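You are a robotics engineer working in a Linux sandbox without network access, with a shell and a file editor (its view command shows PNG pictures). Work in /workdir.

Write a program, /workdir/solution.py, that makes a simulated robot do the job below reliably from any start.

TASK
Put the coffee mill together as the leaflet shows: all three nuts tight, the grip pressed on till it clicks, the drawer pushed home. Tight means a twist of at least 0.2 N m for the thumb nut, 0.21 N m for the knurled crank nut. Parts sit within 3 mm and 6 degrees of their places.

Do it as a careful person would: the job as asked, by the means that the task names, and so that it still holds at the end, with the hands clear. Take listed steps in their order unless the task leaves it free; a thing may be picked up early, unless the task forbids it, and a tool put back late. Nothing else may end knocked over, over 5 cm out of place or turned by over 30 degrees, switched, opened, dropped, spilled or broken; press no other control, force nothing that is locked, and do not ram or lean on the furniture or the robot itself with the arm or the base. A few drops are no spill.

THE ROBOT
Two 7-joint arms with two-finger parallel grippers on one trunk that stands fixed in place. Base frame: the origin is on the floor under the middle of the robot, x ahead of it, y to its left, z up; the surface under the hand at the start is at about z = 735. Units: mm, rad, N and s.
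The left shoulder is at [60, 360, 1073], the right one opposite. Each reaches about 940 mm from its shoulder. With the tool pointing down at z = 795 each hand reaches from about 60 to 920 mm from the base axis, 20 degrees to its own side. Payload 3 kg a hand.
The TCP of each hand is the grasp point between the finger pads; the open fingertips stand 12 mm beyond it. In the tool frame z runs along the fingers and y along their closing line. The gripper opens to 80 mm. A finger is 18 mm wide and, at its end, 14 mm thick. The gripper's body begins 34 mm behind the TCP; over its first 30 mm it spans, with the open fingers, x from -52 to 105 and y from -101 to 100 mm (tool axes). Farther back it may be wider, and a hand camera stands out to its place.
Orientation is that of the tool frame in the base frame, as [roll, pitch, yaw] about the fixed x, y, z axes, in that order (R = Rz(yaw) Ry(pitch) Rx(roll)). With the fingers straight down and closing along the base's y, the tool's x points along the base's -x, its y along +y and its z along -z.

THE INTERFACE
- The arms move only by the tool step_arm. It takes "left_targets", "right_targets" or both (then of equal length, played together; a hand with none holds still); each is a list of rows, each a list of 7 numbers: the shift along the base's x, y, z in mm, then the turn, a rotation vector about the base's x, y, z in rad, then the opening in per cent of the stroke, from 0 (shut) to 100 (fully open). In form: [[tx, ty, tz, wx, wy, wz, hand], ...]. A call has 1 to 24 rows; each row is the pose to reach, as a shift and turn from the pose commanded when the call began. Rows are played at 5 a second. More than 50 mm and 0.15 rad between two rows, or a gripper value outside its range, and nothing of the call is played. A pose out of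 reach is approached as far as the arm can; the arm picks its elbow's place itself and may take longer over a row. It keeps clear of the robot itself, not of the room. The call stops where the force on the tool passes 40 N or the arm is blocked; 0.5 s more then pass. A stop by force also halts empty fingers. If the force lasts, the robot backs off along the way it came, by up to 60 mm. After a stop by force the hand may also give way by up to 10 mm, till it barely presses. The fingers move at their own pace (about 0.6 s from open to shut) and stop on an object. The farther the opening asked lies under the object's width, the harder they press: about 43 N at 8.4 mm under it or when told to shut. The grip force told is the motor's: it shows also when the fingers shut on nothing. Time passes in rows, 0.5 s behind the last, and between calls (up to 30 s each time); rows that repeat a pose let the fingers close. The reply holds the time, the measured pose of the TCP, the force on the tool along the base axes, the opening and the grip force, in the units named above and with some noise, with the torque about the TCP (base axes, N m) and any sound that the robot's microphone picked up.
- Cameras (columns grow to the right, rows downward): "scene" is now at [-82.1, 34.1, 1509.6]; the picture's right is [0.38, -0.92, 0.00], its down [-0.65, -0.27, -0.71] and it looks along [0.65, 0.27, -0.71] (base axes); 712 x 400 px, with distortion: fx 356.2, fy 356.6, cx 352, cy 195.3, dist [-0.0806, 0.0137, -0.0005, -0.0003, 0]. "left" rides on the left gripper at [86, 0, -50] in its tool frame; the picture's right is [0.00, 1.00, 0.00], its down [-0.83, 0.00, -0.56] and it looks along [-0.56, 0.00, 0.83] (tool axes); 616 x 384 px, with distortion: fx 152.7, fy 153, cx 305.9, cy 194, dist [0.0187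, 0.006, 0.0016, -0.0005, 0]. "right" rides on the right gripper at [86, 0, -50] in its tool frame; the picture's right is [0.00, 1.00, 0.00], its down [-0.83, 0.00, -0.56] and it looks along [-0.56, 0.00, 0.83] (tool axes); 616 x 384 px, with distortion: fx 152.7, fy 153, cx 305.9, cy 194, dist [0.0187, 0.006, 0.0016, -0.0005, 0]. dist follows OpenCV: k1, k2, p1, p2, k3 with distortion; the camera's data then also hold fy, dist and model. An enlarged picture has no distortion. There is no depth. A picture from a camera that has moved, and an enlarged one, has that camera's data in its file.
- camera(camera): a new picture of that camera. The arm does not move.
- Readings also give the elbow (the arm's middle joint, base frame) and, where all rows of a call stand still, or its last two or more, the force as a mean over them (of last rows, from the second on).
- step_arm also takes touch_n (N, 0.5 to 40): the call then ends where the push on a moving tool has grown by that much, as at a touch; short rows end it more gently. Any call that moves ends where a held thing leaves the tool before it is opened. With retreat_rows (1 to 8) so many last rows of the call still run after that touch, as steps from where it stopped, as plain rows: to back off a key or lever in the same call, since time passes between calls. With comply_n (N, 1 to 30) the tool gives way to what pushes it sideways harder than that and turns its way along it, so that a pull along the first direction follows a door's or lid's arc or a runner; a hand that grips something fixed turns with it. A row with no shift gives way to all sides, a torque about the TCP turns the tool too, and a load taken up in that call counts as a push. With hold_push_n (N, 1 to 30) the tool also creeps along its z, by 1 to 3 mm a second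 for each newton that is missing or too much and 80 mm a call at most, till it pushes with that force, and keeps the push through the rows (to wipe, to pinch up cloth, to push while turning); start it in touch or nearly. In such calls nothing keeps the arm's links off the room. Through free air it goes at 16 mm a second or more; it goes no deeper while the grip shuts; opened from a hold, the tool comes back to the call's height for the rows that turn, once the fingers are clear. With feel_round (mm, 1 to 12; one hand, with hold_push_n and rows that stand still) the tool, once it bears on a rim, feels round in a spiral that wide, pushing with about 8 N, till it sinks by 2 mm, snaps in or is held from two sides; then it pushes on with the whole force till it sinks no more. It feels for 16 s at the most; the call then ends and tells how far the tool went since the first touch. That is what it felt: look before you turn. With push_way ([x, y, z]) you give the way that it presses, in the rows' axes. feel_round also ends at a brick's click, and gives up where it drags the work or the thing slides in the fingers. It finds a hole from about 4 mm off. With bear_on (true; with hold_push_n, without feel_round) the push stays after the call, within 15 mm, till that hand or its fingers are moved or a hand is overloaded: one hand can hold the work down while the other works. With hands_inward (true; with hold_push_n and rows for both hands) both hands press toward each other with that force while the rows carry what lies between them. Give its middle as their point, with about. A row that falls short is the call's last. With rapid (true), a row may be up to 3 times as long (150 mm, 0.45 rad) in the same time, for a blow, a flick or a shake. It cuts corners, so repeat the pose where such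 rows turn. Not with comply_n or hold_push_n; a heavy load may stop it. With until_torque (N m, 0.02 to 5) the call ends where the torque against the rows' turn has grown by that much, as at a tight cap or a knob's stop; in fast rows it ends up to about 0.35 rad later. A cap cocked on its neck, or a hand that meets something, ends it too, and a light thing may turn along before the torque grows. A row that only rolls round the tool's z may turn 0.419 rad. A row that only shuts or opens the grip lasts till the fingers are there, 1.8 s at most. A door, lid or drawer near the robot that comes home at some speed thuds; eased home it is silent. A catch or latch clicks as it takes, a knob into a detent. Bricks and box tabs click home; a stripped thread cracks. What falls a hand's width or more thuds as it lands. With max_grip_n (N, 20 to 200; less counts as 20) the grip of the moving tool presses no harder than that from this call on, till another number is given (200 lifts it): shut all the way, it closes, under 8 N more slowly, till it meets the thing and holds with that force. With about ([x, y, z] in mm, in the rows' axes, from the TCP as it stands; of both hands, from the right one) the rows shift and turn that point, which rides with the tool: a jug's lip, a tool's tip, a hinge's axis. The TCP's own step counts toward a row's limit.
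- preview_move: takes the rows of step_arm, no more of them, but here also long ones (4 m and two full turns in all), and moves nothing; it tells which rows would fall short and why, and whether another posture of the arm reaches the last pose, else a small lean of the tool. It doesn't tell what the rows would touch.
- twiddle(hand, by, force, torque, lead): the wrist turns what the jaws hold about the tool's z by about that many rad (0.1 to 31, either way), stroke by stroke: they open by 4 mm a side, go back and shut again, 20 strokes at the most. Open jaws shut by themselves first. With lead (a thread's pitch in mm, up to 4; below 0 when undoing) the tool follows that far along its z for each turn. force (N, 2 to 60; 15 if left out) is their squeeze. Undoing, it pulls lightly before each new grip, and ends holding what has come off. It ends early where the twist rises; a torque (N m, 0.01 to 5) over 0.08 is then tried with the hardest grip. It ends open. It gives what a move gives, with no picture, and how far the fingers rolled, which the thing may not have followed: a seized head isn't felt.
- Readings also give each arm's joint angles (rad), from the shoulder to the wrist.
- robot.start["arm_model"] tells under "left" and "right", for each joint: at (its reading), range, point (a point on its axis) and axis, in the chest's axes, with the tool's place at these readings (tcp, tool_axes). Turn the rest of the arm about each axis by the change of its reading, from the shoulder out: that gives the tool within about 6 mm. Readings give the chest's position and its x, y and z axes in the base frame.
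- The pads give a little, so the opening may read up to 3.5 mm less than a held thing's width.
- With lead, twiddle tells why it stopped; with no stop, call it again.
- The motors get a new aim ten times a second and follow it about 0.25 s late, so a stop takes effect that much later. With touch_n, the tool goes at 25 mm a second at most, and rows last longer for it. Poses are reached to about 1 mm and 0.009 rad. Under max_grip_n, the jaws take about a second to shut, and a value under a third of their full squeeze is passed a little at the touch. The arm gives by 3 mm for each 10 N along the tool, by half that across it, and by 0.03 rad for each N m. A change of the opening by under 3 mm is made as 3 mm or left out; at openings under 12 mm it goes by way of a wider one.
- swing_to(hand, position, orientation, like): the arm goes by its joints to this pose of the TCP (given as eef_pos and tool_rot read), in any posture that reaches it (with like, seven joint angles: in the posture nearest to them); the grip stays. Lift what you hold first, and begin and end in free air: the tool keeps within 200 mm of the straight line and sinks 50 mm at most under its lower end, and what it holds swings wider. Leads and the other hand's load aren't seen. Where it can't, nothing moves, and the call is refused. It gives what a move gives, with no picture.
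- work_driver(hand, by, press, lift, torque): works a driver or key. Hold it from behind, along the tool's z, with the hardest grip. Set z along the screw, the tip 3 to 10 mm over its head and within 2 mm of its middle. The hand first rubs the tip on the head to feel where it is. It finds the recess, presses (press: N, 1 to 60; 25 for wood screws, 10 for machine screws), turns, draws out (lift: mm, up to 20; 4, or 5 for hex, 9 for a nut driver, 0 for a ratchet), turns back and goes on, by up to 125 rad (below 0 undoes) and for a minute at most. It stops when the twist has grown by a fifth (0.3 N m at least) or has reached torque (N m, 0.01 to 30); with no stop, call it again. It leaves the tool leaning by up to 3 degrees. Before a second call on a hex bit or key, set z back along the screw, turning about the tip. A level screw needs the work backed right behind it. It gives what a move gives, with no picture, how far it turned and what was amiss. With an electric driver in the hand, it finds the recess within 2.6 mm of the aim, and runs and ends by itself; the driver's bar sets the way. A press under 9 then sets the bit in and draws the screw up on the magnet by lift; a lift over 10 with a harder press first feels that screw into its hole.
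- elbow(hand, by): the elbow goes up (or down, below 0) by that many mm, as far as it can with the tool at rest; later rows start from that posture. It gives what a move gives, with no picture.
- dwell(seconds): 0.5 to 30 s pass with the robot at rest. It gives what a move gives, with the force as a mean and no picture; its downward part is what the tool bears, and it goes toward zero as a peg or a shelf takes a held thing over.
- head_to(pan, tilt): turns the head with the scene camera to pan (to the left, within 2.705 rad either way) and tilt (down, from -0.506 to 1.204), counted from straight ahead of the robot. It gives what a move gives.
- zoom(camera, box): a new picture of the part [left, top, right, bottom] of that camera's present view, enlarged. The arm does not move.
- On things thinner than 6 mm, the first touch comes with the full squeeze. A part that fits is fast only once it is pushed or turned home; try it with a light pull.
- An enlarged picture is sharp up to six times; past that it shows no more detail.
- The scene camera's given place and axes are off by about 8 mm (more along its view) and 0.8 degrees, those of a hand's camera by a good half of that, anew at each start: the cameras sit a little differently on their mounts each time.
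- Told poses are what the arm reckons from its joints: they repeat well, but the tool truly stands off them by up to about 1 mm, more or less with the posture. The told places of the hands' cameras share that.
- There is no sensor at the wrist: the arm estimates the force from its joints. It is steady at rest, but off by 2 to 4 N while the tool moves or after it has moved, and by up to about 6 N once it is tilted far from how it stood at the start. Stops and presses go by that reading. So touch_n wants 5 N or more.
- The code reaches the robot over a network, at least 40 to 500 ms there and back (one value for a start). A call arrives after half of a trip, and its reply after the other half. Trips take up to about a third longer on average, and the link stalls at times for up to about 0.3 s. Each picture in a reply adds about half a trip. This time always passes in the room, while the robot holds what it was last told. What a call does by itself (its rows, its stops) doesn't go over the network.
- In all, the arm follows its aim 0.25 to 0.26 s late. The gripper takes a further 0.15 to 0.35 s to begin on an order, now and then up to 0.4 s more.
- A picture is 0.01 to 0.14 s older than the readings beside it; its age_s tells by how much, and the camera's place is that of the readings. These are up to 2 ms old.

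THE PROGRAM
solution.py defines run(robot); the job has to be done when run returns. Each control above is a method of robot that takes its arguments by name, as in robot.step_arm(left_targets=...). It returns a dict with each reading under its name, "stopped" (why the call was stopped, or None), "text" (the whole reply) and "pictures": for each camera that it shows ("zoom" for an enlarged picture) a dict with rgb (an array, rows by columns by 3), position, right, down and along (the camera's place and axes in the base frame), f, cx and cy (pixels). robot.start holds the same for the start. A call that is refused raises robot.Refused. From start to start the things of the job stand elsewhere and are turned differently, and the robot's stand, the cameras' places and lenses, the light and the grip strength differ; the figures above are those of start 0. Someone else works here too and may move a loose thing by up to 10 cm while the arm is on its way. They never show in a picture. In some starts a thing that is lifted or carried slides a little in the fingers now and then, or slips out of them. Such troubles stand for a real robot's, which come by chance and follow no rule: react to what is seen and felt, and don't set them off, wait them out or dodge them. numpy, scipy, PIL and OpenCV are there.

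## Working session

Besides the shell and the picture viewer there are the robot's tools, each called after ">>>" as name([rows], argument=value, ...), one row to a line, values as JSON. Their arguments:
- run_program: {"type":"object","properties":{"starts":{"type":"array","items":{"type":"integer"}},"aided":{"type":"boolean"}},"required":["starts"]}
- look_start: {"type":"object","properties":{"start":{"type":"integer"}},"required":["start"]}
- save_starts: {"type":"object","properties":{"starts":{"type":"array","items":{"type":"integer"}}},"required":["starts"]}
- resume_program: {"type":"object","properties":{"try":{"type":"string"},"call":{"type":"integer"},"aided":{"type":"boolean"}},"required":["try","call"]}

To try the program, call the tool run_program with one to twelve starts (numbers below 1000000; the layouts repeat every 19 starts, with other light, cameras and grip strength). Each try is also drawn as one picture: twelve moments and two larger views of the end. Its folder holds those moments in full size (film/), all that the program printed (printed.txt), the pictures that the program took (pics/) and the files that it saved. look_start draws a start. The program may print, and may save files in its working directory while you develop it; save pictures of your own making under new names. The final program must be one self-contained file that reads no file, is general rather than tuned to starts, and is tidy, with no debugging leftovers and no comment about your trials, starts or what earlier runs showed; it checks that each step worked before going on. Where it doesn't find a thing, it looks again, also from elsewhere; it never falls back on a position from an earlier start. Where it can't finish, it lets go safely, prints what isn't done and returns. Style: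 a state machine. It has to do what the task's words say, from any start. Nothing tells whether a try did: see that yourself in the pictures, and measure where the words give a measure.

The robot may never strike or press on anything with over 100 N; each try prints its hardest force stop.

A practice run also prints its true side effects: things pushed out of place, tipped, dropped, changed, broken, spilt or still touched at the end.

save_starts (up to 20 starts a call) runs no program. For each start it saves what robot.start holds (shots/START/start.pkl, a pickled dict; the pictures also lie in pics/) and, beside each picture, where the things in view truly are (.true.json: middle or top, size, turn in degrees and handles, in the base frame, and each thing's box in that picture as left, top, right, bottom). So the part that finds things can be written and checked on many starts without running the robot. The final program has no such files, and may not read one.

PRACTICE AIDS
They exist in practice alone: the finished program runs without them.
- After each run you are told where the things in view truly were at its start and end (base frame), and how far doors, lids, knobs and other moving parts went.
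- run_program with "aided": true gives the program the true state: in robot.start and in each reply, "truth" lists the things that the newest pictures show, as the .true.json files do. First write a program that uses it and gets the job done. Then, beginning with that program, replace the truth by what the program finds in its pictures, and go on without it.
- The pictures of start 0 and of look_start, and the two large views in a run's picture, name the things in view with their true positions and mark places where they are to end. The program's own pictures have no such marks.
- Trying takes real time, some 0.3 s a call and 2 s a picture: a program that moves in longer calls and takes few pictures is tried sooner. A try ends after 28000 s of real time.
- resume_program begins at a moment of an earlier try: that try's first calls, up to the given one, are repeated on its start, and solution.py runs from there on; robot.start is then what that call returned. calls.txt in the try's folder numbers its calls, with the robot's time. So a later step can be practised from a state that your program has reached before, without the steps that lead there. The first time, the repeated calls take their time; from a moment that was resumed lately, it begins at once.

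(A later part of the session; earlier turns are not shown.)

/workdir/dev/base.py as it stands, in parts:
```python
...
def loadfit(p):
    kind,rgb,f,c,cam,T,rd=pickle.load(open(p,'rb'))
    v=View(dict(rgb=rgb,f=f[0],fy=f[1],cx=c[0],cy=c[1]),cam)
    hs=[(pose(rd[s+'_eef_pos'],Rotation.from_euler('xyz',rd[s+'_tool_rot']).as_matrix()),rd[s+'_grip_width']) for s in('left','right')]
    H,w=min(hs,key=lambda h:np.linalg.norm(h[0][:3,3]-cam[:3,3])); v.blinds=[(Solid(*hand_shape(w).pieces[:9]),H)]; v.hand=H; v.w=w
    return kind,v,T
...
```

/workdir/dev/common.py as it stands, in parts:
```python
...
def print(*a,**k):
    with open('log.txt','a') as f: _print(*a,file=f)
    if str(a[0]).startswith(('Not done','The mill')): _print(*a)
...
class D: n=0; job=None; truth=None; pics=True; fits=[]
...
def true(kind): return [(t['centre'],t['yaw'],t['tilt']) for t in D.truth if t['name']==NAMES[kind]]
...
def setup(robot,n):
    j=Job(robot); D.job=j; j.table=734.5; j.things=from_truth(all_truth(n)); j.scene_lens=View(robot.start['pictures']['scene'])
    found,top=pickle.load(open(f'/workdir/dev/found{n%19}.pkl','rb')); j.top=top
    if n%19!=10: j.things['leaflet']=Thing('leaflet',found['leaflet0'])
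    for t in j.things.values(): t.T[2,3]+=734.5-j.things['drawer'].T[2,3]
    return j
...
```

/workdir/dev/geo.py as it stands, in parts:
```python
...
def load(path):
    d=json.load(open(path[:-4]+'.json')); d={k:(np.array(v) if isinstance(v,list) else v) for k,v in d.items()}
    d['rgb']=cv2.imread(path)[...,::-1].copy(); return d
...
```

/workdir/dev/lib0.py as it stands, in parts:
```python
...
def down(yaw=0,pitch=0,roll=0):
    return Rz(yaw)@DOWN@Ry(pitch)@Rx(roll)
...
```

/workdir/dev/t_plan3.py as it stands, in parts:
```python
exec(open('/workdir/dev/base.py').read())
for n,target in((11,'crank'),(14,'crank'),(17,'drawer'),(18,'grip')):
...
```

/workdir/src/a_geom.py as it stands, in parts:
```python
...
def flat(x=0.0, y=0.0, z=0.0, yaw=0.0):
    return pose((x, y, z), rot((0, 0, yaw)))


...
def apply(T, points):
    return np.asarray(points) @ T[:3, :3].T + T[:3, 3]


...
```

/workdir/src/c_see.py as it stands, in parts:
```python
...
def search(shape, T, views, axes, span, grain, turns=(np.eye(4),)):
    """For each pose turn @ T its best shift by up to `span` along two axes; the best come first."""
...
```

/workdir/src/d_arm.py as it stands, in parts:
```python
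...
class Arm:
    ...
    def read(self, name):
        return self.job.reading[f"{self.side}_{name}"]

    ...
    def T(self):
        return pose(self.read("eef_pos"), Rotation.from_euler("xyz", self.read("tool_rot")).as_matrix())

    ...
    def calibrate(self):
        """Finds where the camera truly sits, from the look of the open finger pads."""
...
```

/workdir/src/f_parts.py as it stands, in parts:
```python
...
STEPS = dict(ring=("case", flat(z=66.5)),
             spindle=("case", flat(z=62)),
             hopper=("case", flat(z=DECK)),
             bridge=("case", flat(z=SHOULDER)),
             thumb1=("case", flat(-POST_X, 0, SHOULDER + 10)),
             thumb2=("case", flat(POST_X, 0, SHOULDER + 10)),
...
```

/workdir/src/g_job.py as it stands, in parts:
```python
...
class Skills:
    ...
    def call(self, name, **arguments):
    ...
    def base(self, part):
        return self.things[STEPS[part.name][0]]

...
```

>>> run_program(starts=[1,17,2,12,16], aided=true)

```text
start 1: the program crashed; ended at 784 s after 261 calls; force stops 0; side effects: none; picture: runs/028_start1/film.png
truly, at the start (base frame, mm): coffee mill case middle [788.0, 288.0, 808.0], turned -103.0 degrees; ring burr middle [669.0, 590.0, 748.0], turned -47.0 degrees; burr spindle middle [551.0, 479.0, 804.0], turned -87.0 degrees; brass mill hopper middle [588.0, 759.0, 757.0], turned -167.0 degrees; bearing bridge middle [473.0, 698.0, 740.0], turned 64.0 degrees; mill crank middle [544.0, 190.0, 748.0], turned 0.0 degrees; wooden mill drawer middle [561.0, 332.0, 754.0], turned -71.0 degrees; thumb nut middle [460.0, 69.0, 742.0], turned -16.0 degrees; thumb nut middle [469.0, -88.0, 742.0], turned 136.0 degrees; knurled crank nut middle [652.0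, 36.0, 745.0], turned 165.0 degrees; crank grip middle [594.0, -65.0, 752.0], turned -109.0 degrees; table up button middle [395.0, -60.0, 692.0], slid to -0.0 (shut 0.0, open 2.0); table down button middle [395.0, -103.0, 692.0], slid to -0.0 (shut 0.0, open 2.0)
truly, at the end (base frame, mm): coffee mill case middle [788.0, 287.0, 808.0], turned -104.0 degrees; ring burr middle [788.0, 287.0, 814.0], turned -104.0 degrees; burr spindle middle [788.0, 287.0, 852.0], turned -107.0 degrees; brass mill hopper middle [588.0, 759.0, 757.0], turned -167.0 degrees; bearing bridge middle [788.0, 287.0, 866.0], turned -104.0 degrees; mill crank middle [777.0, 248.0, 902.0], turned -105.0 degrees; wooden mill drawer middle [561.0, 332.0, 754.0], turned -71.0 degrees; thumb nut middle [802.0, 345.0, 878.0], turned 11.0 degrees; thumb nut middle [773.0, 229.0, 878.0], turned 150.0 degrees; knurled crank nut middle [788.0, 287.0, 919.0], turned -165.0 degrees; crank grip middle [594.0, -65.0, 752.0], turned -109.0 degrees; sit-stand table top middle [746.0, 345.0, 688.0], slid to -0.0 (shut 0.0, open 400.0); spindle block middle [550.0, 479.0, 742.0], turned -87.0 degrees; coffee mill leaflet middle [848.0, 680.0, 868.0], turned -81.0 degrees
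truly, parts that move: table up button slides from 0 (shut) to 2 (open) mm: -0 at the start, -0 to -0 on the way, -0 at the end; table down button slides from 0 (shut) to 2 (open) mm: -0 at the start, -0 to -0 on the way, -0 at the end; sit-stand table top slides from 0 (shut) to 400 (open) mm: -0 at the start, -0 to -0 on the way, -0 at the end
Traceback (most recent call last):
  File "solution.py", line 1350, in run
    Job(robot).run()
    ~~~~~~~~~~~~~~^^
  File "solution.py", line 1270, in run
    state = getattr(self, "on_" + state.name.lower())()
  File "solution.py", line 1449, in g
    r=f(s)
  File "solution.py", line 1310, in on_fasten
    self.tighten(self.plan.arm, self.part, self.plan)
    ~~~~~~~~~~~~^^^^^^^^^^^^^^^^^^^^^^^^^^^^^^^^^^^^^
  File "solution.py", line 1507, in tighten
    j.travel(a,raised(G,90)); j.stop_crank(o); print('   Q',o.read('joint angles'),o.read('elbow'),o.force); j.call('camera',camera='scene'); scene(j,G[:3,3],200,'stop')
                              ~~~~~~~~~~~~^^^
  File "solution.py", line 1180, in stop_crank
    ways += [(toward, 34)] * (abs(wrap(toward - yaws[0])) < 0.5)
            ~~~~~~~~~~~~~~~^~~~~~~~~~~~~~~~~~~~~~~~~~~~~~~~~~~~~
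TypeError: can't multiply sequence by non-int of type 'numpy.bool'

start 17: the program crashed; ended at 845 s after 294 calls; force stops 0; side effects: none; picture: runs/028_start17/film.png
truly, at the start (base frame, mm): coffee mill case middle [666.0, -118.0, 808.0], turned -16.0 degrees; ring burr middle [514.0, -172.0, 748.0], turned -110.0 degrees; burr spindle middle [715.0, -340.0, 804.0], turned -55.0 degrees; brass mill hopper middle [570.0, -474.0, 757.0], turned -72.0 degrees; bearing bridge middle [538.0, 18.0, 740.0], turned -179.0 degrees; mill crank middle [742.0, -488.0, 748.0], turned -94.0 degrees; wooden mill drawer middle [820.0, -593.0, 754.0], turned 174.0 degrees; thumb nut middle [611.0, -782.0, 742.0], turned -98.0 degrees; thumb nut middle [613.0, -385.0, 742.0], turned -44.0 degrees; knurled crank nut middle [491.0, -612.0, 745.0], turned 81.0 degrees; crank grip middle [565.0, -648.0, 752.0], turned -158.0 degrees
truly, at the end (base frame, mm): coffee mill case middle [665.0, -117.0, 808.0], turned -16.0 degrees; ring burr middle [666.0, -117.0, 814.0], turned -15.0 degrees; burr spindle middle [665.0, -118.0, 852.0], turned -16.0 degrees; brass mill hopper middle [570.0, -474.0, 757.0], turned -72.0 degrees; bearing bridge middle [666.0, -117.0, 866.0], turned 164.0 degrees; mill crank middle [704.0, -129.0, 902.0], turned -16.0 degrees; wooden mill drawer middle [820.0, -593.0, 754.0], turned 174.0 degrees; thumb nut middle [608.0, -101.0, 878.0], turned -74.0 degrees; thumb nut middle [723.0, -134.0, 878.0], turned -137.0 degrees; knurled crank nut middle [665.0, -118.0, 919.0], turned 146.0 degrees; crank grip middle [565.0, -648.0, 752.0], turned -158.0 degrees; spindle block middle [715.0, -340.0, 742.0], turned -55.0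 degrees; coffee mill leaflet middle [954.0, -279.0, 868.0], turned -94.0 degrees
truly, parts that move: sit-stand table top slides from 0 (shut) to 400 (open) mm: -0 at the start, -0 to -0 on the way, -0 at the end
Traceback (most recent call last):
  File "solution.py", line 1350, in run
    Job(robot).run()
    ~~~~~~~~~~~~~~^^
  File "solution.py", line 1270, in run
    state = getattr(self, "on_" + state.name.lower())()
  File "solution.py", line 1449, in g
    r=f(s)
  File "solution.py", line 1310, in on_fasten
    self.tighten(self.plan.arm, self.part, self.plan)
    ~~~~~~~~~~~~^^^^^^^^^^^^^^^^^^^^^^^^^^^^^^^^^^^^^
  File "solution.py", line 1507, in tighten
    j.travel(a,raised(G,90)); j.stop_crank(o); print('   Q',o.read('joint angles'),o.read('elbow'),o.force); j.call('camera',camera='scene'); scene(j,G[:3,3],200,'stop')
                              ~~~~~~~~~~~~^^^
  File "solution.py", line 1180, in stop_crank
    ways += [(toward, 34)] * (abs(wrap(toward - yaws[0])) < 0.5)
            ~~~~~~~~~~~~~~~^~~~~~~~~~~~~~~~~~~~~~~~~~~~~~~~~~~~~
TypeError: can't multiply sequence by non-int of type 'numpy.bool'

start 2: the program ran to its end; ended at 68 s after 57 calls; force stops 0; side effects: none; picture: runs/028_start2/film.png
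truly, at the start (base frame, mm): coffee mill case middle [626.0, 311.0, 808.0], turned -163.0 degrees; ring burr middle [459.0, 700.0, 748.0], turned 71.0 degrees; burr spindle middle [654.0, 555.0, 804.0], turned -89.0 degrees; brass mill hopper middle [611.0, 743.0, 757.0], turned 163.0 degrees; bearing bridge middle [479.0, 548.0, 740.0], turned 78.0 degrees; mill crank middle [637.0, -55.0, 748.0], turned -12.0 degrees; wooden mill drawer middle [436.0, 376.0, 754.0], turned 177.0 degrees; thumb nut middle [584.0, 64.0, 742.0], turned 51.0 degrees; thumb nut middle [718.0, 156.0, 742.0], turned -121.0 degrees; knurled crank nut middle [396.0, 183.0, 745.0], turned 21.0 degrees; crank grip middle [458.0, 85.0, 752.0], turned -107.0 degrees; table up button middle [345.0, -10.0, 692.0], slid to -0.0 (shut 0.0, open 2.0); table down button middle [345.0, -53.0, 692.0], slid to -0.0 (shut 0.0, open 2.0); spindle block middle [654.0, 555.0, 742.0], turned -89.0 degrees
truly, at the end (base frame, mm): coffee mill case middle [626.0, 311.0, 808.0], turned -163.0 degrees; ring burr middle [627.0, 312.0, 814.0], turned 16.0 degrees; burr spindle middle [543.0, 421.0, 744.0], turned -40.0 degrees; brass mill hopper middle [611.0, 743.0, 757.0], turned 163.0 degrees; bearing bridge middle [479.0, 548.0, 740.0], turned 78.0 degrees; mill crank middle [637.0, -55.0, 748.0], turned -12.0 degrees; wooden mill drawer middle [436.0, 376.0, 754.0], turned 177.0 degrees; thumb nut middle [584.0, 64.0, 742.0], turned 51.0 degrees; thumb nut middle [718.0, 156.0, 742.0], turned -121.0 degrees; knurled crank nut middle [396.0, 183.0, 745.0], turned 21.0 degrees; crank grip middle [458.0, 85.0, 752.0], turned -107.0 degrees
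truly, parts that move: table up button slides from 0 (shut) to 2 (open) mm: -0 at the start, -0 to -0 on the way, -0 at the end; table down button slides from 0 (shut) to 2 (open) mm: -0 at the start, -0 to -0 on the way, -0 at the end; sit-stand table top slides from 0 (shut) to 400 (open) mm: -0 at the start, -0 to -0 on the way, -0 at the end
Not done: spindle, bridge, thumb1, thumb2, crank, knurled, grip, drawer

start 12: the program crashed; ended at 1152 s after 452 calls; force stops 0; side effects: none; picture: runs/028_start12/film.png
truly, at the start (base frame, mm): coffee mill case middle [642.0, 372.0, 808.0], turned -39.0 degrees; ring burr middle [466.0, 427.0, 748.0], turned 26.0 degrees; burr spindle middle [565.0, 532.0, 804.0], turned -90.0 degrees; brass mill hopper middle [683.0, 698.0, 757.0], turned 73.0 degrees; bearing bridge middle [493.0, 704.0, 740.0], turned 134.0 degrees; mill crank middle [503.0, 116.0, 748.0], turned 149.0 degrees; wooden mill drawer middle [721.0, 132.0, 754.0], turned 106.0 degrees; thumb nut middle [500.0, 9.0, 742.0], turned 15.0 degrees; thumb nut middle [483.0, -81.0, 742.0], turned 148.0 degrees; knurled crank nut middle [565.0, 207.0, 745.0], turned -123.0 degrees; crank grip middle [593.0, 86.0, 752.0], turned -61.0 degrees; spindle block middle [565.0, 532.0, 742.0], turned -90.0 degrees; table up button middle [395.0, -60.0, 692.0], slid to -0.0 (shut 0.0, open 2.0); table down button middle [395.0, -103.0, 692.0], slid to -0.0 (shut 0.0, open 2.0)
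truly, at the end (base frame, mm): coffee mill case middle [651.0, 353.0, 808.0], turned -50.0 degrees; ring burr middle [651.0, 352.0, 814.0], turned 131.0 degrees; burr spindle middle [652.0, 352.0, 852.0], turned -179.0 degrees; brass mill hopper middle [683.0, 698.0, 757.0], turned 73.0 degrees; bearing bridge middle [652.0, 352.0, 866.0], turned 131.0 degrees; mill crank middle [653.0, 312.0, 904.0], turned -89.0 degrees; wooden mill drawer middle [721.0, 132.0, 754.0], turned 106.0 degrees; thumb nut middle [612.0, 398.0, 878.0], turned 74.0 degrees; thumb nut middle [690.0, 307.0, 878.0], turned 151.0 degrees; knurled crank nut middle [652.0, 351.0, 913.0], turned -142.0 degrees; crank grip middle [593.0, 86.0, 752.0], turned -61.0 degrees; spindle block middle [565.0, 532.0, 742.0], turned -90.0 degrees; sit-stand table top middle [746.0, 345.0, 688.0], slid to -0.0 (shut 0.0, open 400.0); coffee mill leaflet middle [903.0, 535.0, 868.0], turned -97.0 degrees
truly, parts that move: table up button slides from 0 (shut) to 2 (open) mm: -0 at the start, -0 to -0 on the way, -0 at the end; table down button slides from 0 (shut) to 2 (open) mm: -0 at the start, -0 to -0 on the way, -0 at the end; sit-stand table top slides from 0 (shut) to 400 (open) mm: -0 at the start, -0 to -0 on the way, -0 at the end
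Traceback (most recent call last):
  File "solution.py", line 1350, in run
    Job(robot).run()
    ~~~~~~~~~~~~~~^^
  File "solution.py", line 1270, in run
    state = getattr(self, "on_" + state.name.lower())()
  File "solution.py", line 1449, in g
    r=f(s)
  File "solution.py", line 1310, in on_fasten
    self.tighten(self.plan.arm, self.part, self.plan)
    ~~~~~~~~~~~~^^^^^^^^^^^^^^^^^^^^^^^^^^^^^^^^^^^^^
  File "solution.py", line 1507, in tighten
    j.travel(a,raised(G,90)); j.stop_crank(o); print('   Q',o.read('joint angles'),o.read('elbow'),o.force); j.call('camera',camera='scene'); scene(j,G[:3,3],200,'stop')
                              ~~~~~~~~~~~~^^^
  File "solution.py", line 1180, in stop_crank
    ways += [(toward, 34)] * (abs(wrap(toward - yaws[0])) < 0.5)
            ~~~~~~~~~~~~~~~^~~~~~~~~~~~~~~~~~~~~~~~~~~~~~~~~~~~~
TypeError: can't multiply sequence by non-int of type 'numpy.bool'

start 16: the program ran to its end; ended at 650 s after 446 calls; force stops 1, the hardest at 40 N; side effects: cmill ring is still touched; picture: runs/028_start16/film.png
truly, at the start (base frame, mm): coffee mill case middle [675.0, 484.0, 808.0], turned -88.0 degrees; ring burr middle [509.0, 727.0, 748.0], turned 104.0 degrees; burr spindle middle [613.0, 642.0, 804.0], turned -99.0 degrees; brass mill hopper middle [565.0, 825.0, 757.0], turned -95.0 degrees; bearing bridge middle [508.0, 499.0, 740.0], turned -41.0 degrees; mill crank middle [489.0, 188.0, 748.0], turned -111.0 degrees; wooden mill drawer middle [613.0, 190.0, 754.0], turned -102.0 degrees; thumb nut middle [532.0, 334.0, 742.0], turned 90.0 degrees; thumb nut middle [642.0, 324.0, 742.0], turned 178.0 degrees; knurled crank nut middle [809.0, 420.0, 745.0], turned 96.0 degrees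; crank grip middle [583.0, -28.0, 752.0], turned -14.0 degrees; spindle block middle [613.0, 642.0, 742.0], turned -99.0 degrees; table up button middle [395.0, 40.0, 692.0], slid to -0.0 (shut 0.0, open 2.0); table down button middle [395.0, -3.0, 692.0], slid to -0.0 (shut 0.0, open 2.0); sit-stand table top middle [746.0, 445.0, 688.0], slid to -0.0 (shut 0.0, open 400.0)
truly, at the end (base frame, mm): coffee mill case middle [669.0, 483.0, 808.0], turned -84.0 degrees; ring burr middle [269.0, 650.0, 1147.0], turned 49.0 degrees; burr spindle middle [613.0, 642.0, 804.0], turned -99.0 degrees; brass mill hopper middle [565.0, 825.0, 757.0], turned -95.0 degrees; bearing bridge middle [508.0, 499.0, 740.0], turned -41.0 degrees; mill crank middle [489.0, 188.0, 748.0], turned -111.0 degrees; wooden mill drawer middle [613.0, 190.0, 754.0], turned -102.0 degrees; thumb nut middle [532.0, 334.0, 742.0], turned 90.0 degrees; thumb nut middle [642.0, 324.0, 742.0], turned 178.0 degrees; knurled crank nut middle [809.0, 420.0, 745.0], turned 96.0 degrees; crank grip middle [583.0, -28.0, 752.0], turned -14.0 degrees
truly, parts that move: table up button slides from 0 (shut) to 2 (open) mm: -0 at the start, -0 to -0 on the way, -0 at the end; table down button slides from 0 (shut) to 2 (open) mm: -0 at the start, -0 to -0 on the way, -0 at the end; sit-stand table top slides from 0 (shut) to 400 (open) mm: -0 at the start, -0 to -0 on the way, -0 at the end
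Not done: ring, spindle, bridge, thumb1, thumb2, crank, knurled, grip, drawer
```

```bash
cd /workdir && for s in 1 17 12; do echo "=== $s"; grep "   ST\|twiddle\|PRESS" runs/028_start$s/log.txt | sed "s/stopped: the twist at the wrist rose to the torque asked for/TQ/; s/fingers rolled: //" | awk '/twiddle/{printf "%s ", $0; next} {print}' | sed 's/\.0,/,/g; s/\.0\]/]/g; s/  */ /g' | cut -c1-270 ; done; echo; awk '/PLAN spindle/{f=1} f' runs/028_start2/log.txt | cut -c1-260
```

```text
=== 1
 ! 99 twiddle ['18.675', 'strokes: 7'] ! 106 twiddle ['18.5', 'strokes: 7'] ! 113 twiddle ['0.82', 'strokes: 2', 'TQ'] ! 145 twiddle ['15.359', 'strokes: 6'] ! 152 twiddle ['15.359', 'strokes: 6'] ! 159 twiddle ['6.021', 'strokes: 7', 'TQ'] ST first nut [([802, 346, 878
 ! 165 twiddle ['0.017', 'strokes: 2', 'TQ'] ST tq 0.12 nut [([802, 346, 878], 12, 0), ([774, 229, 878], 160, 0)] spindle -106.0 rel 264.0 case ([788, 287, 808], -104, 0) crank [([544, 190, 748], 0, 0)]
 ! 171 twiddle ['0.017', 'strokes: 2', 'TQ'] ST tq 0.16 nut [([802, 346, 878], 12, 0), ([774, 229, 878], 157, 0)] spindle -106.0 rel 261.0 case ([788, 287, 808], -104, 0) crank [([544, 190, 748], 0, 0)]
 ! 177 twiddle ['0.0', 'strokes: 2', 'TQ'] ST tq 0.2 nut [([802, 346, 878], 12, 0), ([774, 229, 878], 157, 0)] spindle -106.0 rel 260.0 case ([788, 287, 808], -103, 0) crank [([544, 190, 748], 0, 0)]
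 ! 183 twiddle ['0.017', 'strokes: 2', 'TQ'] ST tq 0.25 nut [([802, 346, 878], 12, 0), ([774, 229, 878], 154, 0)] spindle -106.0 rel 257.0 case ([788, 287, 808], -103, 0) crank [([544, 190, 748], 0, 0)]
 ! 189 twiddle ['0.017', 'strokes: 2', 'TQ'] ST tq 0.3 nut [([802, 346, 878], 12, 0), ([774, 229, 878], 152, 0)] spindle -106.0 rel 255.0 case ([788, 287, 808], -103, 0) crank [([544, 190, 748], 0, 0)]
 ! 195 twiddle ['0.035', 'strokes: 2', 'TQ'] ST tq 0.3 nut [([802, 345, 878], 12, 0), ([774, 229, 878], 152, 0)] spindle -106.0 rel 256.0 case ([788, 287, 808], -104, 0) crank [([544, 190, 748], 0, 0)]
 ! 201 twiddle ['0.035', 'strokes: 2', 'TQ'] ST tq 0.35 nut [([802, 345, 878], 12, 0), ([774, 229, 878], 151, 0)] spindle -106.0 rel 254.0 case ([788, 287, 808], -103, 0) crank [([544, 190, 748], 0, 0)]
 ! 207 twiddle ['0.035', 'strokes: 2', 'TQ'] ST tq 0.4 nut [([802, 345, 878], 12, 0), ([774, 229, 878], 151, 0)] spindle -106.0 rel 255.0 case ([788, 287, 808], -104, 0) crank [([544, 190, 748], 0, 0)]
 ! 213 twiddle ['2.007', 'strokes: 2'] ST tq 0.5 nut [([802, 345, 878], 11, 0), ([773, 229, 878], 150, 0)] spindle -107.0 rel 254.0 case ([788, 287, 808], -104, 0) crank [([544, 190, 748], 0, 0)]
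=== 17
 ! 112 twiddle ['18.326', 'strokes: 7'] ! 119 twiddle ['18.326', 'strokes: 7'] ! 126 twiddle ['1.117', 'strokes: 3', 'TQ'] ! 175 twiddle ['15.184', 'strokes: 6'] ! 182 twiddle ['15.202', 'strokes: 8'] ! 189 twiddle ['7.173', 'strokes: 8', 'TQ'] ST first nut [([607, -102
 ! 195 twiddle ['0.367', 'strokes: 2', 'TQ'] ST tq 0.12 nut [([607, -102, 878], -74, 0), ([723, -134, 878], -122, 0)] spindle -16.0 rel 253.0 case ([665, -118, 808], -15, 0) crank [([742, -488, 748], -94, 0)]
 ! 201 twiddle ['0.0', 'strokes: 2', 'TQ'] ST tq 0.16 nut [([607, -102, 878], -74, 0), ([723, -134, 878], -125, 0)] spindle -16.0 rel 250.0 case ([665, -118, 808], -15, 0) crank [([742, -488, 748], -94, 0)]
 ! 207 twiddle ['1.047', 'strokes: 2', 'TQ'] ST tq 0.2 nut [([607, -101, 878], -74, 0), ([723, -134, 878], -133, 0)] spindle -16.0 rel 243.0 case ([665, -117, 808], -16, 0) crank [([742, -488, 748], -94, 0)]
 ! 213 twiddle ['2.007', 'strokes: 4'] ST tq 0.25 nut [([607, -101, 878], -74, 0), ([723, -134, 878], -134, 0)] spindle -16.0 rel 242.0 case ([665, -118, 808], -16, 0) crank [([742, -488, 748], -94, 0)]
 ! 219 twiddle ['0.017', 'strokes: 2', 'TQ'] ST tq 0.3 nut [([607, -101, 878], -74, 0), ([723, -134, 878], -134, 0)] spindle -16.0 rel 242.0 case ([665, -117, 808], -16, 0) crank [([742, -488, 748], -94, 0)]
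 ! 225 twiddle ['0.017', 'strokes: 2', 'TQ'] ST tq 0.3 nut [([607, -101, 878], -74, 0), ([723, -134, 878], -135, 0)] spindle -16.0 rel 241.0 case ([665, -117, 808], -16, 0) crank [([742, -488, 748], -94, 0)]
 ! 231 twiddle ['2.007', 'strokes: 3'] ST tq 0.35 nut [([608, -101, 878], -74, 0), ([723, -134, 878], -136, 0)] spindle -16.0 rel 240.0 case ([665, -117, 808], -16, 0) crank [([742, -488, 748], -94, 0)]
 ! 237 twiddle ['0.017', 'strokes: 2', 'TQ'] ST tq 0.4 nut [([608, -101, 878], -74, 0), ([723, -134, 878], -136, 0)] spindle -16.0 rel 240.0 case ([665, -117, 808], -16, 0) crank [([742, -488, 748], -94, 0)]
 ! 243 twiddle ['2.007', 'strokes: 3'] ST tq 0.5 nut [([608, -101, 878], -74, 0), ([723, -134, 878], -137, 0)] spindle -16.0 rel 239.0 case ([665, -117, 808], -16, 0) crank [([742, -488, 748], -94, 0)]
=== 12
 ! 147 twiddle ['18.85', 'strokes: 7'] ! 154 twiddle ['18.535', 'strokes: 8', 'TQ'] ! 187 twiddle ['15.184', 'strokes: 6'] ! 194 twiddle ['15.202', 'strokes: 8'] ! 201 twiddle ['7.435', 'strokes: 5', 'TQ'] ST first nut [([595, 407, 878], 84, 0), ([688, 332, 878], -179, 
 ! 207 twiddle ['0.035', 'strokes: 2', 'TQ'] ST tq 0.12 nut [([595, 407, 878], 84, 0), ([688, 331, 878], 177, 0)] spindle -128.0 rel 216.0 case ([641, 369, 808], -39, 0) crank [([503, 116, 748], 149, 0)]
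 ! 213 twiddle ['0.035', 'strokes: 2', 'TQ'] ST tq 0.16 nut [([595, 407, 878], 85, 0), ([688, 331, 878], -179, 0)] spindle -127.0 rel 220.0 case ([641, 369, 808], -39, 0) crank [([503, 116, 748], 149, 0)]
 ! 219 twiddle ['0.017', 'strokes: 2', 'TQ'] ST tq 0.2 nut [([595, 406, 878], 85, 0), ([688, 331, 878], 174, 0)] spindle -127.0 rel 213.0 case ([642, 369, 808], -39, 0) crank [([503, 116, 748], 149, 0)]
 ! 225 twiddle ['0.14', 'strokes: 2', 'TQ'] ST tq 0.25 nut [([595, 406, 878], 85, 0), ([688, 331, 878], 173, 0)] spindle -127.0 rel 212.0 case ([642, 369, 808], -39, 0) crank [([503, 116, 748], 149, 0)]
 ! 231 twiddle ['0.192', 'strokes: 2', 'TQ'] ST tq 0.3 nut [([595, 406, 878], 85, 0), ([688, 331, 878], 168, 0)] spindle -127.0 rel 207.0 case ([642, 368, 808], -39, 0) crank [([503, 116, 748], 149, 0)]
 ! 237 twiddle ['0.017', 'strokes: 2', 'TQ'] ST tq 0.3 nut [([595, 406, 878], 84, 0), ([688, 330, 878], 168, 0)] spindle -128.0 rel 207.0 case ([641, 368, 808], -39, 0) crank [([503, 116, 748], 149, 0)]
 ! 243 twiddle ['0.017', 'strokes: 2', 'TQ'] ST tq 0.35 nut [([595, 405, 878], 84, 0), ([688, 329, 878], 165, 0)] spindle -128.0 rel 204.0 case ([641, 367, 808], -39, 0) crank [([503, 116, 748], 149, 0)]
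 ! 249 twiddle ['0.297', 'strokes: 2', 'TQ'] ST tq 0.4 nut [([595, 405, 878], 84, 0), ([688, 329, 878], 162, 0)] spindle -128.0 rel 201.0 case ([641, 367, 808], -39, 0) crank [([503, 116, 748], 149, 0)]
 ! 255 twiddle ['0.838', 'strokes: 2', 'stopped: it turns too hard, or the strokes slip, at about 0.44 N m'] ST tq 0.5 nut [([612, 398, 878], 74, 0), ([690, 307, 878], 151, 0)] spindle -147.0 rel 200.0 case ([651, 353, 808], -49, 0) crank [([503, 116, 748], 149, 0)]
 ! 304 twiddle ['15.533', 'strokes: 6'] ST free nut [([650, 352, 917], 115, 0)] spindle 59.0 rel 56.0 case ([651, 353, 808], -49, 0) crank [([616, 373, 900], 149, 7)]
 PRESS 10 [-2.2 -1.9 10.2] [-1.9 -1.1 12.1] -0.04 -1.943 [-0.65 0.25 -3.64] yaw 70.56 tilt [-0.36 0.26]
 ST press 10 nut [([651, 352, 917], -46, 0)] spindle 59.0 rel 255.0 case ([651, 353, 808], -49, 0) crank [([616, 372, 900], 149, 7)]
 PRESS 10 [0.9 0.2 9.4] [-1.5 -4.9 9.6] 0.11 -1.93 [-1.57 -0.67 -3.34] yaw 70.97 tilt [-0.07 0.26]
 ST press 10 nut [([650, 353, 916], 155, 1)] spindle 59.0 rel 96.0 case ([651, 353, 808], -49, 0) crank [([615, 373, 900], 149, 8)]
 PRESS 10 [ 0.9 -1.7 8.7] [-0.3 -3.6 7.2] 0.02 -1.923 [-0.77 0.55 -2.04] yaw 70.85 tilt [-0.64 0.26]
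 ST press 10 nut [([650, 353, 916], -5, 1)] spindle 59.0 rel 296.0 case ([651, 353, 808], -49, 0) crank [([615, 373, 900], 149, 8)]
 PRESS 10 [-1.5 -3.5 9.6] [-1.9 -3.5 8.8] -0.08 -1.913 [-0.76 0.69 -2.34] yaw 70.68 tilt [-0.42 0.09]
 ST press 10 nut [([650, 353, 915], -165, 1)] spindle 60.0 rel 135.0 case ([651, 353, 808], -49, 0) crank [([615, 373, 900], 150, 8)]
 PRESS 10 [ 0.4 -2.4 9.3] [-1.1 -1.2 9.1] -0.15 -1.899 [-1.11 -0.14 -2.04] yaw 70.96 tilt [-0.06 0.49]
 ST press 10 nut [([650, 353, 915], 35, 1)] spindle 59.0 rel 336.0 case ([651, 353, 808], -49, 0) crank [([615, 373, 900], 150, 7)]
 PRESS 10 [ 0.5 -2.8 9.7] [-3.3 -3.4 11.6] 0.08 -1.902 [-0.79 0.27 -1.04] yaw 71.31 tilt [-0.24 0.37]
 ST press 10 nut [([650, 353, 914], -125, 1)] spindle 59.0 rel 176.0 case ([651, 353, 808], -49, 0) crank [([615, 373, 901], 149, 6)]
 PRESS 10 [-0.6 -2.8 10.4] [ 0.1 -3.3 11.2] 0.07 -1.885 [-0.95 -0. -0.44] yaw 70.79 tilt [-0.24 0.6 ]
 ST press 10 nut [([650, 353, 914], 74, 1)] spindle 58.0 rel 16.0 case ([651, 353, 808], -49, 0) crank [([616, 374, 902], 148, 4)]
 PRESS 10 [-0.6 -3. 9.7] [-0.2 -1.9 10.9] -0.11 -1.888 [-1.22 0.3 -0.24] yaw 71.08 tilt [-0. 0.26]
 ST press 10 nut [([651, 353, 913], -86, 1)] spindle 55.0 rel 219.0 case ([651, 353, 808], -49, 0) crank [([618, 375, 903], 145, 2)]
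 PRESS 20 [-2.7 -2.2 20.2] [-1.8 -1.7 22. ] 0.05 -1.881 [-0.91 1.48 -0.84] yaw 70.79 tilt [-0.36 0.2 ]
 ST press 20 nut [([651, 353, 913], 113, 1)] spindle 47.0 rel 66.0 case ([651, 353, 808], -49, 0) crank [([622, 380, 904], 137, 1)]
 PRESS 20 [-3.5 -1.6 19.7] [-2.2 -2.3 21.8] 0.31 -1.866 [-1.24 1.86 0.56] yaw 70.68 tilt [-0.13 0.49]
 ST press 20 nut [([653, 352, 913], -47, 1)] spindle -111.0 rel 64.0 case ([651, 353, 808], -49, 0) crank [([690, 339, 904], -21, 1)]
 PRESS 30 [-5.7 -3.7 29. ] [-2.8 -2.2 31. ] 0.23 -1.852 [-1.98 1.5 3.26] yaw 70.45 tilt [-0.47 0.15]
 ST press 30 nut [([650, 352, 913], 168, 1)] spindle 131.0 rel 37.0 case ([651, 353, 808], -50, 0) crank [([621, 326, 904], -139, 1)]
 PRESS 30 [-2.8 -2.1 28.3] [-6.5 -2. 31. ] 0.13 -1.838 [-0.33 0.8 2.86] yaw 70.39 tilt [-0.01 0.32]
 ST press 30 nut [([652, 354, 913], 17, 1)] spindle -20.0 rel 37.0 case ([651, 353, 808], -50, 0) crank [([665, 390, 904], 69, 1)]
 PRESS 30 [-7. -2.7 29.7] [ 0. -1.4 29.3] 0.07 -1.82 [-1.22 2.15 2.15] yaw 70.85 tilt [-0.24 0.6 ]
 ST press 30 nut [([652, 351, 913], -142, 1)] spindle -179.0 rel 37.0 case ([651, 353, 808], -50, 0) crank [([653, 312, 904], -89, 1)]

>>> PLAN spindle 0.0 left True [ 0.  0. 90.] yaw 45.00 tilt [0. 0.]
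>>> on_fetch spindle t 47.3 w 51.1
   [43] fit spindle [653.63 554.53 748.39] yaw -92.30 tilt [-0.01 -0.04] share 0.82 | moved [ 0.46 -0.38 -0.11] yaw -3.30 tilt [-0.01 -0.04]
   [45] fit spindle [653.68 554.46 748.44] yaw -93.57 tilt [-0.06 -0.02] share 0.87 | moved [0.06 0.05 0.06] yaw -1.27 tilt [-0.05  0.02]
   [45] fit spindle [653.6  554.54 748.49] yaw -93.90 tilt [-0.06 -0.02] share 0.86 | moved [-0.07 -0.09  0.04] yaw -0.32 tilt [-0.  0.]
   [48] fit spindle [653.74 554.36 748.49] yaw -93.69 tilt [-0.23  0.13] share 0.92 | moved [0.17 0.16 0.  ] yaw 0.21 tilt [-0.17  0.15]
   [48] fit spindle [653.72 554.36 748.34] yaw -93.63 tilt [-0.38  0.27] share 0.90 | moved [-0.01 -0.02 -0.15] yaw 0.06 tilt [-0.16  0.14]
   [50] fit spindle [653.1  553.86 778.04] yaw -93.63 tilt [-0.45  0.2 ] share 0.89 | moved [-0.01  0.02 -0.  ] yaw 0.00 tilt [0.01 0.01]
   [50] fit spindle [653.05 553.97 778.04] yaw -93.54 tilt [-0.63  0.42] share 0.91 | moved [-0.12 -0.04 -0.  ] yaw 0.09 tilt [-0.17  0.23]
>>> on_fit spindle t 57.5 w 11.2
   ! 51 step_arm ['heard: thud', 'stopped in row 8 (left hand): the held thing left the tool; the commanded pose is now the measured one']
fit: the left arm did not arrive (stopped in row 8 (left hand): the held thing left the tool; the commanded pose is now the measured one)
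>>> on_recover spindle t 59.8 w 0.0
>>> on_search spindle t 62.0 w 10.1
   SEARCH spindle [{'name': 'burr spindle', 'centre': [543.0, 421.0, 744.0], 'size': [27.0, 27.0, 126.0], 'yaw': -40.0, 'tilt': 95, 'foot_top_z': [722.0, 767.0]}]
>>> on_finish spindle t 62.0 w 10.1
Not done: spindle, bridge, thumb1, thumb2, crank, knurled, grip, drawer
```

```bash
cd /workdir && grep -v "TOUCH" runs/028_start16/log.txt | cut -c1-200 | head -64
```

```text
>>> on_survey None t 0.0 w None
cal True
cal True
>>> PLAN ring 4.5 left True [ 0.  0. 21.] yaw -45.00 tilt [0. 0.]
>>> on_fetch ring t 0.0 w 79.9
   [12] fit ring [508.72 727.71 735.01] yaw 104.15 tilt [ 0.01 -0.03] share 0.85 | moved [-0.21  0.34  0.51] yaw 0.15 tilt [ 0.01 -0.03]
   [14] fit ring [509.04 727.49 734.78] yaw 104.54 tilt [-0.   -0.03] share 0.95 | moved [-0.3  -0.26 -0.23] yaw 0.39 tilt [-0.01  0.01]
   [14] fit ring [509.13 728.07 734.43] yaw 104.10 tilt [-0.13 -0.14] share 0.68 | moved [ 0.54 -0.23 -0.35] yaw -0.44 tilt [-0.12 -0.12]
   [17] fit ring [509.5  728.82 734.44] yaw 104.81 tilt [-0.22 -0.34] share 0.78 | moved [ 0.63 -0.54  0.01] yaw 0.71 tilt [-0.09 -0.2 ]
   [17] fit ring [508.87 727.42 735.03] yaw 104.72 tilt [0.1 0. ] share 0.93 | moved [-1.18  0.96  0.61] yaw -0.09 tilt [0.31 0.34]
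   [19] fit ring [508.69 727.44 765.33] yaw 104.71 tilt [0.1 0. ] share 0.87 | moved [ 0.01 -0.02 -0.  ] yaw -0.01 tilt [ 0. -0.]
   [19] fit ring [508.73 727.51 765.3 ] yaw 104.65 tilt [ 0.07 -0.02] share 0.88 | moved [ 0.07 -0.08 -0.03] yaw -0.07 tilt [-0.02 -0.02]
>>> on_fit ring t 25.7 w 42.0
   [22] fit ring [674.73 482.93 822.43] yaw 92.16 tilt [0.31 0.21] share 0.88 | moved [ 0.02 -0.01 -0.01] yaw -0.01 tilt [0.01 0.  ]
   [22] fit ring [674.76 482.95 822.41] yaw 92.05 tilt [0.3  0.21] share 0.88 | moved [ 0.04 -0.04 -0.02] yaw -0.12 tilt [0. 0.]
   [23] fit x [675.68 483.65 734.6 ] yaw -88.26 tilt [-0.   -0.01] share 0.68 | moved [0.37 0.66 0.1 ] yaw -0.26 tilt [-0.   -0.01]
   [25] down 0 [-0.31 -0.08 11.93] yaw 0.06 tilt [-0.06  0.07]
   [27] down 1 [ 0.48  0.07 12.13] yaw -0.05 tilt [-0.14  0.39]
   [29] down 2 [ 0.61  0.07 12.13] yaw -0.22 tilt [0.15 0.02]
   [31] down 3 [-0.17 -0.24 11.93] yaw 0.07 tilt [-0.22  0.23]
   [33] down 4 [ 0.48  0.37 12.23] yaw 0.06 tilt [ 0.39 -0.15]
   [35] down 5 [-0.11 -0.52 12.03] yaw -0.11 tilt [-0.14  0.31]
   [37] down 6 [-0.2   0.27 12.33] yaw -0.05 tilt [ 0.07 -0.23]
   [39] down 7 [ 0.58 -0.19 11.74] yaw 0.12 tilt [-0.31 -0.18]
   [41] down 8 [ 0.97 -0.73 11.03] yaw 0.06 tilt [0.19 0.06]
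   [43] down 9 [-0.96  0.99 13.03] yaw 0.01 tilt [0.07 0.02]
   [45] down 10 [ 0.8  -0.36 11.23] yaw 0.01 tilt [0.07 0.02]
   [47] down 11 [-1.54 -0.57 12.53] yaw -0.11 tilt [-0.14  0.39]
   [49] fit ring [674.38 483.   817.17] yaw 91.50 tilt [0.39 0.3 ] share 0.48 | moved [-0.09  0.01 -0.06] yaw 0.02 tilt [0.01 0.02]
   [49] fit ring [673.81 482.36 817.4 ] yaw 91.63 tilt [2.3  2.44] share 0.86 | moved [-0.72  0.6   0.16] yaw 0.14 tilt [1.92 2.16]
   [49] seen [-0.09  0.96 15.62] yaw -0.02 tilt [1.99 2.09]
   [51] fit ring [673.7  482.25 819.49] yaw 91.62 tilt [2.31 2.44] share 0.85 | moved [-0.    0.02 -0.01] yaw -0.00 tilt [0.01 0.  ]
   [51] fit ring [673.67 482.22 819.51] yaw 91.54 tilt [2.32 2.46] share 0.86 | moved [-0.04  0.05  0.01] yaw -0.08 tilt [0.02 0.01]
   [52] fit x [674.7  483.52 734.56] yaw -87.80 tilt [-0.   -0.01] share 0.75 | moved [ 0.1  -0.98 -0.03] yaw 0.46 tilt [ 0. -0.]
   [54] down 0 [ 0.32 -0.15 12.28] yaw 0.10 tilt [-0.1  -0.12]
   [56] down 1 [-0.06 -0.31 12.38] yaw 0.10 tilt [-0.02 -0.2 ]
   [58] down 2 [ 0.8   0.27 12.77] yaw -0.02 tilt [0.03 0.24]
   [60] down 3 [-0.27 -0.43 12.17] yaw -0.13 tilt [0.19 0.08]
   [62] down 4 [ 0.01  0.1  12.38] yaw 0.38 tilt [-0.3  -0.32]
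   [64] down 5 [ 0.25 -0.7  12.17] yaw -0.25 tilt [0.06 0.29]
   [66] down 6 [-0.88  0.47 12.98] yaw 0.15 tilt [-0.18 -0.04]
   [68] down 7 [ 1.03 -0.3  12.28] yaw 0.11 tilt [-0.18 -0.44]
   [70] down 8 [-0.72 -0.24 12.97] yaw 0.04 tilt [0.11 0.24]
   [72] down 9 [ 0.37  0.18 12.49] yaw 0.16 tilt [-0.3  -0.48]
   [74] down 10 [ 0.49 -0.77 11.67] yaw -0.38 tilt [-0.1   0.45]
   [76] down 11 [-0.67 -0.08 12.78] yaw -0.12 tilt [ 0.27 -0.16]
   [78] down 12 [ 0.68  0.97 12.78] yaw 0.46 tilt [ 0.27 -0.16]
   [80] down 13 [ 0.67 -1.47 11.68] yaw -0.04 tilt [-0.39  0.17]
   [82] down 14 [-1.36  0.87 12.57] yaw -0.12 tilt [ 0.35 -0.08]
   [84] down 15 [ 1.16 -0.27 12.28] yaw -0.03 tilt [-0.35  0.05]
   [86] down 16 [-1.18 -1.03 12.67] yaw -0.02 tilt [0.11 0.32]
   [88] down 17 [-0.04  0.44 12.08] yaw 0.11 tilt [-0.18 -0.44]
   [90] down 18 [ 0.3  -0.29 11.37] yaw 0.04 tilt [0.07 0.2 ]
   [92] down 19 [-0.31 -0.57 12.07] yaw 0.04 tilt [0.07 0.2 ]
   [94] fit ring [672.57 482.59 816.5 ] yaw 92.23 tilt [0.59 0.04] share 0.63 | moved [-0.01  0.03  0.16] yaw 0.01 tilt [0.02 0.01]
   [94] fit ring [672.21 482.27 816.81] yaw 92.70 tilt [1.5  0.76] share 0.87 | moved [-0.32  0.4   0.46] yaw 0.48 tilt [0.93 0.74]
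   [94] seen [ 0.02  1.6  15.11] yaw 0.60 tilt [1.19 0.41]
   [96] fit ring [672.22 482.18 820.41] yaw 92.71 tilt [1.5  0.76] share 0.88 | moved [ 0.   -0.01  0.  ] yaw 0.00 tilt [-0.01 -0.  ]
   [96] fit ring [672.25 482.22 820.4 ] yaw 92.81 tilt [1.48 0.74] share 0.87 | moved [ 0.04 -0.04 -0.01] yaw 0.11 tilt [-0.02 -0.02]
   [97] fit x [674.09 483.61 734.52] yaw -87.47 tilt [ 0.01 -0.02] share 0.85 | moved [-0.11 -0.6  -0.04] yaw 0.33 tilt [ 0.01 -0.02]
   [99] down 0 [ 0.35 -0.23 12.37] yaw -0.28 tilt [-0.18 -0.15]
   [101] down 1 [ 0.38 -0.69 11.96] yaw 0.16 tilt [-0.06  0.3 ]
   [103] down 2 [ 0.11 -0.55 12.37] yaw -0.29 tilt [-0.27 -0.06]
   [105] down 3 [ 0.41 -0.94 11.16] yaw 0.23 tilt [0.06 0.18]
```

```bash
cd /workdir
sed -i 's/ways += \[(toward, 34)\] \* (abs(wrap(toward - yaws\[0\])) < 0.5)/ways += [(toward, 34)] if abs(wrap(toward - yaws[0])) < 0.5 else []/' src/g_job.py
cat >> dev/common.py <<'E'
def resumed(robot,n,done=(),cal=True):
    st=pickle.load(open(f'/workdir/shots/{n}/start.pkl','rb')); robot.start.update(st)
    j=setup(robot,n); j.call('dwell',seconds=.5); seen=[]
    for c in('scene','left','right'): j.call('camera',camera=c); seen+=[t for t in D.truth if t not in seen]
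    D.truth=seen
    for name in ('case',)+tuple(STEPS):
        th=j.things[name]; t=true(th.kind)
        if name in done:
            th.T=j.base(th).T@STEPS[name][1]; th.done=th.on_mill=True
            if name in('spindle','crank'): th.T=flat(*th.T[:3,3],np.radians(t[0][1]))
        elif t and th.kind!='thumb': th.T=flat(*t[0][0][:2],j.table+14*(name=='spindle'),np.radians(t[0][1]))@flat(-39.7*(name=='crank'),-31.3*(name=='drawer'))
    for a in j.arms:
        a.opening=a.width
        if cal and a.width>20: print('cal',a.calibrate())
    return j
E
cat > /tmp/b.py <<'E'
import re,glob,numpy as np,collections
rows=collections.defaultdict(list)
for f in sorted(glob.glob('/workdir/runs/02[4-8]_*/log.txt')):
    L=open(f).read().split('>>> on_fetch')
    for blk in L[1:]:
        fits=[l for l in blk.split('>>>')[0].split('\n') if ' fit ' in l]
        if len(fits)<7: continue
        a,b=fits[-4],fits[-3]
        if a.split()[0]!=b.split()[0]: continue
        kind=b.split()[2]
        mv=np.array(re.search(r'moved \[([^\]]*)\]',b).group(1).split(),float)
        sh=[float(re.search(r'share ([\d.]+)',x).group(1)) for x in(a,b)]
        rows[kind].append((np.hypot(*mv[:2])*np.sign(mv[2]),mv[2],sh[1]-sh[0],f.split('/')[3][1:].replace('_start','/')))
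for k,v in rows.items():
    print(k,' '.join(f'{r[3]}:{r[0]:.1f}' for r in v)); print('   mean',np.mean([r[:3] for r in v],0).round(2),'sd',np.std([r[:3] for r in v],0).round(2))
E
python3 /tmp/b.py; sed -n '444,453p' runs/028_start12/calls.txt; tail -3 runs/028_start1/calls.txt runs/028_start17/calls.txt
```

```text
ring 25/12:-0.9 25/17:-0.1 25/4:-0.2 26/1:-0.1 26/12:-0.1 26/12:-0.1 26/17:-0.6 26/17:-0.4 26/4:-0.4 28/1:-0.5 28/12:-0.4 28/16:1.5 28/17:0.3 28/2:0.2
   mean [-0.12 -0.08  0.04] sd [0.55 0.25 0.06]
spindle 25/12:0.2 25/17:0.2 25/4:-0.2 26/1:0.5 26/12:0.3 26/17:0.3 26/4:-0.4 28/1:0.3 28/12:0.5 28/17:0.4 28/2:-0.0
   mean [0.19 0.18 0.  ] sd [0.27 0.26 0.02]
bridge 25/12:-0.7 25/17:-0.9 25/4:-0.7 26/1:-0.6 26/12:-1.1 26/17:-0.4 26/4:-0.6 28/1:-0.8 28/12:-1.1 28/12:-0.4 28/17:-0.3
   mean [-0.7  -0.48  0.01] sd [0.27 0.2  0.01]
crank 26/1:-0.5 26/12:-0.4 26/17:-1.2 26/4:0.6 28/17:-0.7
   mean [-0.44 -0.21  0.01] sd [0.59 0.51 0.02]
knurled 26/1:1.5 26/1:0.8 26/12:0.2 26/12:0.8 26/12:0.4 26/17:-0.0 26/4:0.5 26/4:-0.3 26/4:-0.3 26/4:-0.5 28/1:1.1 28/12:1.1 28/17:0.5
   mean [0.44 0.21 0.05] sd [0.58 0.41 0.08]
thumb 26/12:-0.6 26/12:0.0 26/4:0.8 26/4:-1.2 28/1:0.3 28/1:-0.1 28/12:-1.2 28/12:0.6 28/17:0.3 28/17:-0.3 28/17:0.1
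   mean [-0.13 -0.08  0.02] sd [0.62 0.36 0.04]
drawer 26/2:0.6 26/2:3.7
   mean [2.17 0.89 0.06] sd [1.55 0.35 0.03]
hopper 26/4:0.5
   mean [0.52 0.25 0.3 ] sd [0. 0. 0.]
444 1136.7 s step_arm
445 1137.7 s step_arm
446 1139.9 s step_arm
447 1144.5 s step_arm
448 1146.6 s step_arm
449 1147.8 s step_arm
450 1150.5 s step_arm
451 1150.6 s zoom
452 1151.9 s step_armtail: option used in invalid context -- 3
```

```bash
cd /workdir && cat > /tmp/b.py <<'E'
exec(open('/workdir/dev/base.py').read())
import re,glob,collections
rows=collections.defaultdict(list)
for f in sorted(glob.glob('/workdir/runs/02[4-8]_*/log.txt')):
    L=open(f).read().split('>>> on_fetch')
    for blk in L[1:]:
        fits=[l for l in blk.split('>>>')[0].split('\n') if ' fit ' in l]
        if len(fits)<7: continue
        a,b=fits[-4],fits[-3]
        if a.split()[0]!=b.split()[0]: continue
        kind=b.split()[2]; n=int(b.split()[0][1:-1])
        k,v,T=loadfit(os.path.dirname(f)+f'/f{n:03d}_{kind}.pkl')
        P=[np.array(re.search(r'fit \w+ \[([^\]]*)\]',x).group(1).split(),float) for x in(fits[-5],a,b)]
        h=[apply(inv(v.hand),p) for p in P]
        rows[kind].append((h[0][0],h[1][0],h[2][0],h[2][1],h[1][2],h[2][2],f.split('/')[3][1:].replace('_start','/')))
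for k,v in rows.items():
    print(k,' '.join(f'{r[-1]}:{r[1]:.1f}/{r[2]:.1f}' for r in v)); print('   mean',np.mean([r[:6] for r in v],0).round(2),'sd',np.std([r[:6] for r in v],0).round(2))
E
python3 /tmp/b.py; for s in 1 17; do tail -n 2 runs/028_start$s/calls.txt; echo; done
```

```text
ring 25/12:0.6/-0.2 25/17:0.1/-0.0 25/4:0.1/-0.1 26/1:-0.6/-0.7 26/12:-0.3/-0.4 26/12:-0.8/-0.9 26/17:0.3/-0.3 26/17:-0.3/-0.6 26/4:0.2/-0.2 28/1:0.8/0.3 28/12:0.4/-0.0 28/16:-1.0/0.5 28/17:-0.2/0.0 28/2:-0.1/0.1
   mean [-0.21 -0.05 -0.17 -0.01 21.   21.08] sd [0.37 0.51 0.37 0.08 0.38 0.46]
spindle 25/12:0.1/0.3 25/17:-0.7/-0.5 25/4:0.2/0.4 26/1:-0.4/0.1 26/12:0.2/0.5 26/17:-0.5/-0.2 26/4:-0.1/0.3 28/1:-0.3/0.0 28/12:0.8/1.2 28/17:-0.8/-0.3 28/2:-0.3/-0.3
   mean [ 0.11 -0.16  0.13  0.16 90.07 89.89] sd [0.38 0.43 0.47 0.47 0.39 0.33]
bridge 25/12:-0.3/-1.0 25/17:-0.1/-1.0 25/4:0.2/-0.5 26/1:0.2/-0.5 26/12:0.7/-0.4 26/17:0.8/0.3 26/4:0.1/-0.6 28/1:0.4/-0.4 28/12:0.2/-1.0 28/12:-0.2/-0.5 28/17:0.2/-0.1
   mean [-0.01  0.19 -0.51 -0.11 14.96 15.43] sd [0.31 0.33 0.38 0.07 0.44 0.43]
crank 26/1:-0.9/-1.4 26/12:-0.8/-1.2 26/17:-0.1/-1.3 26/4:-0.4/0.2 28/17:-0.3/-1.0
   mean [-0.27 -0.51 -0.94 -0.26 14.83 15.04] sd [0.22 0.31 0.59 0.09 0.27 0.66]
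knurled 26/1:-0.3/1.1 26/1:-0.4/0.3 26/12:0.2/0.4 26/12:0.8/1.7 26/12:-0.3/0.1 26/17:0.5/0.5 26/4:0.2/0.7 26/4:0.1/-0.2 26/4:0.6/0.3 26/4:0.5/0.1 28/1:0.3/1.4 28/12:-0.7/0.4 28/17:-0.9/-0.4
   mean [ 0.04  0.05  0.5  -0.03 16.   15.79] sd [0.37 0.52 0.58 0.12 0.39 0.45]
thumb 26/12:0.7/0.1 26/12:-0.1/-0.1 26/4:-0.7/0.1 26/4:2.5/1.3 28/1:-0.4/-0.0 28/1:-0.7/-0.8 28/12:-0.0/-1.1 28/12:0.2/0.8 28/17:-0.6/-0.3 28/17:0.2/-0.1 28/17:-0.2/-0.1
   mean [-0.06  0.08 -0.04 -0.02 16.   16.08] sd [0.68 0.87 0.64 0.06 0.33 0.38]
drawer 26/2:34.4/35.0 26/2:15.7/19.1
   mean [26.5  25.05 27.06 -0.14 29.34 28.1 ] sd [8.3  9.32 7.94 0.11 1.62 2.32]
hopper 26/4:-25.1/-25.3
   mean [-26.63 -25.08 -25.31  24.07  50.1   50.54] sd [0. 0. 0. 0. 0. 0.]
260 782.9 s step_arm
261 784.1 s step_arm

293 844.0 s step_arm
294 845.2 s step_arm
```

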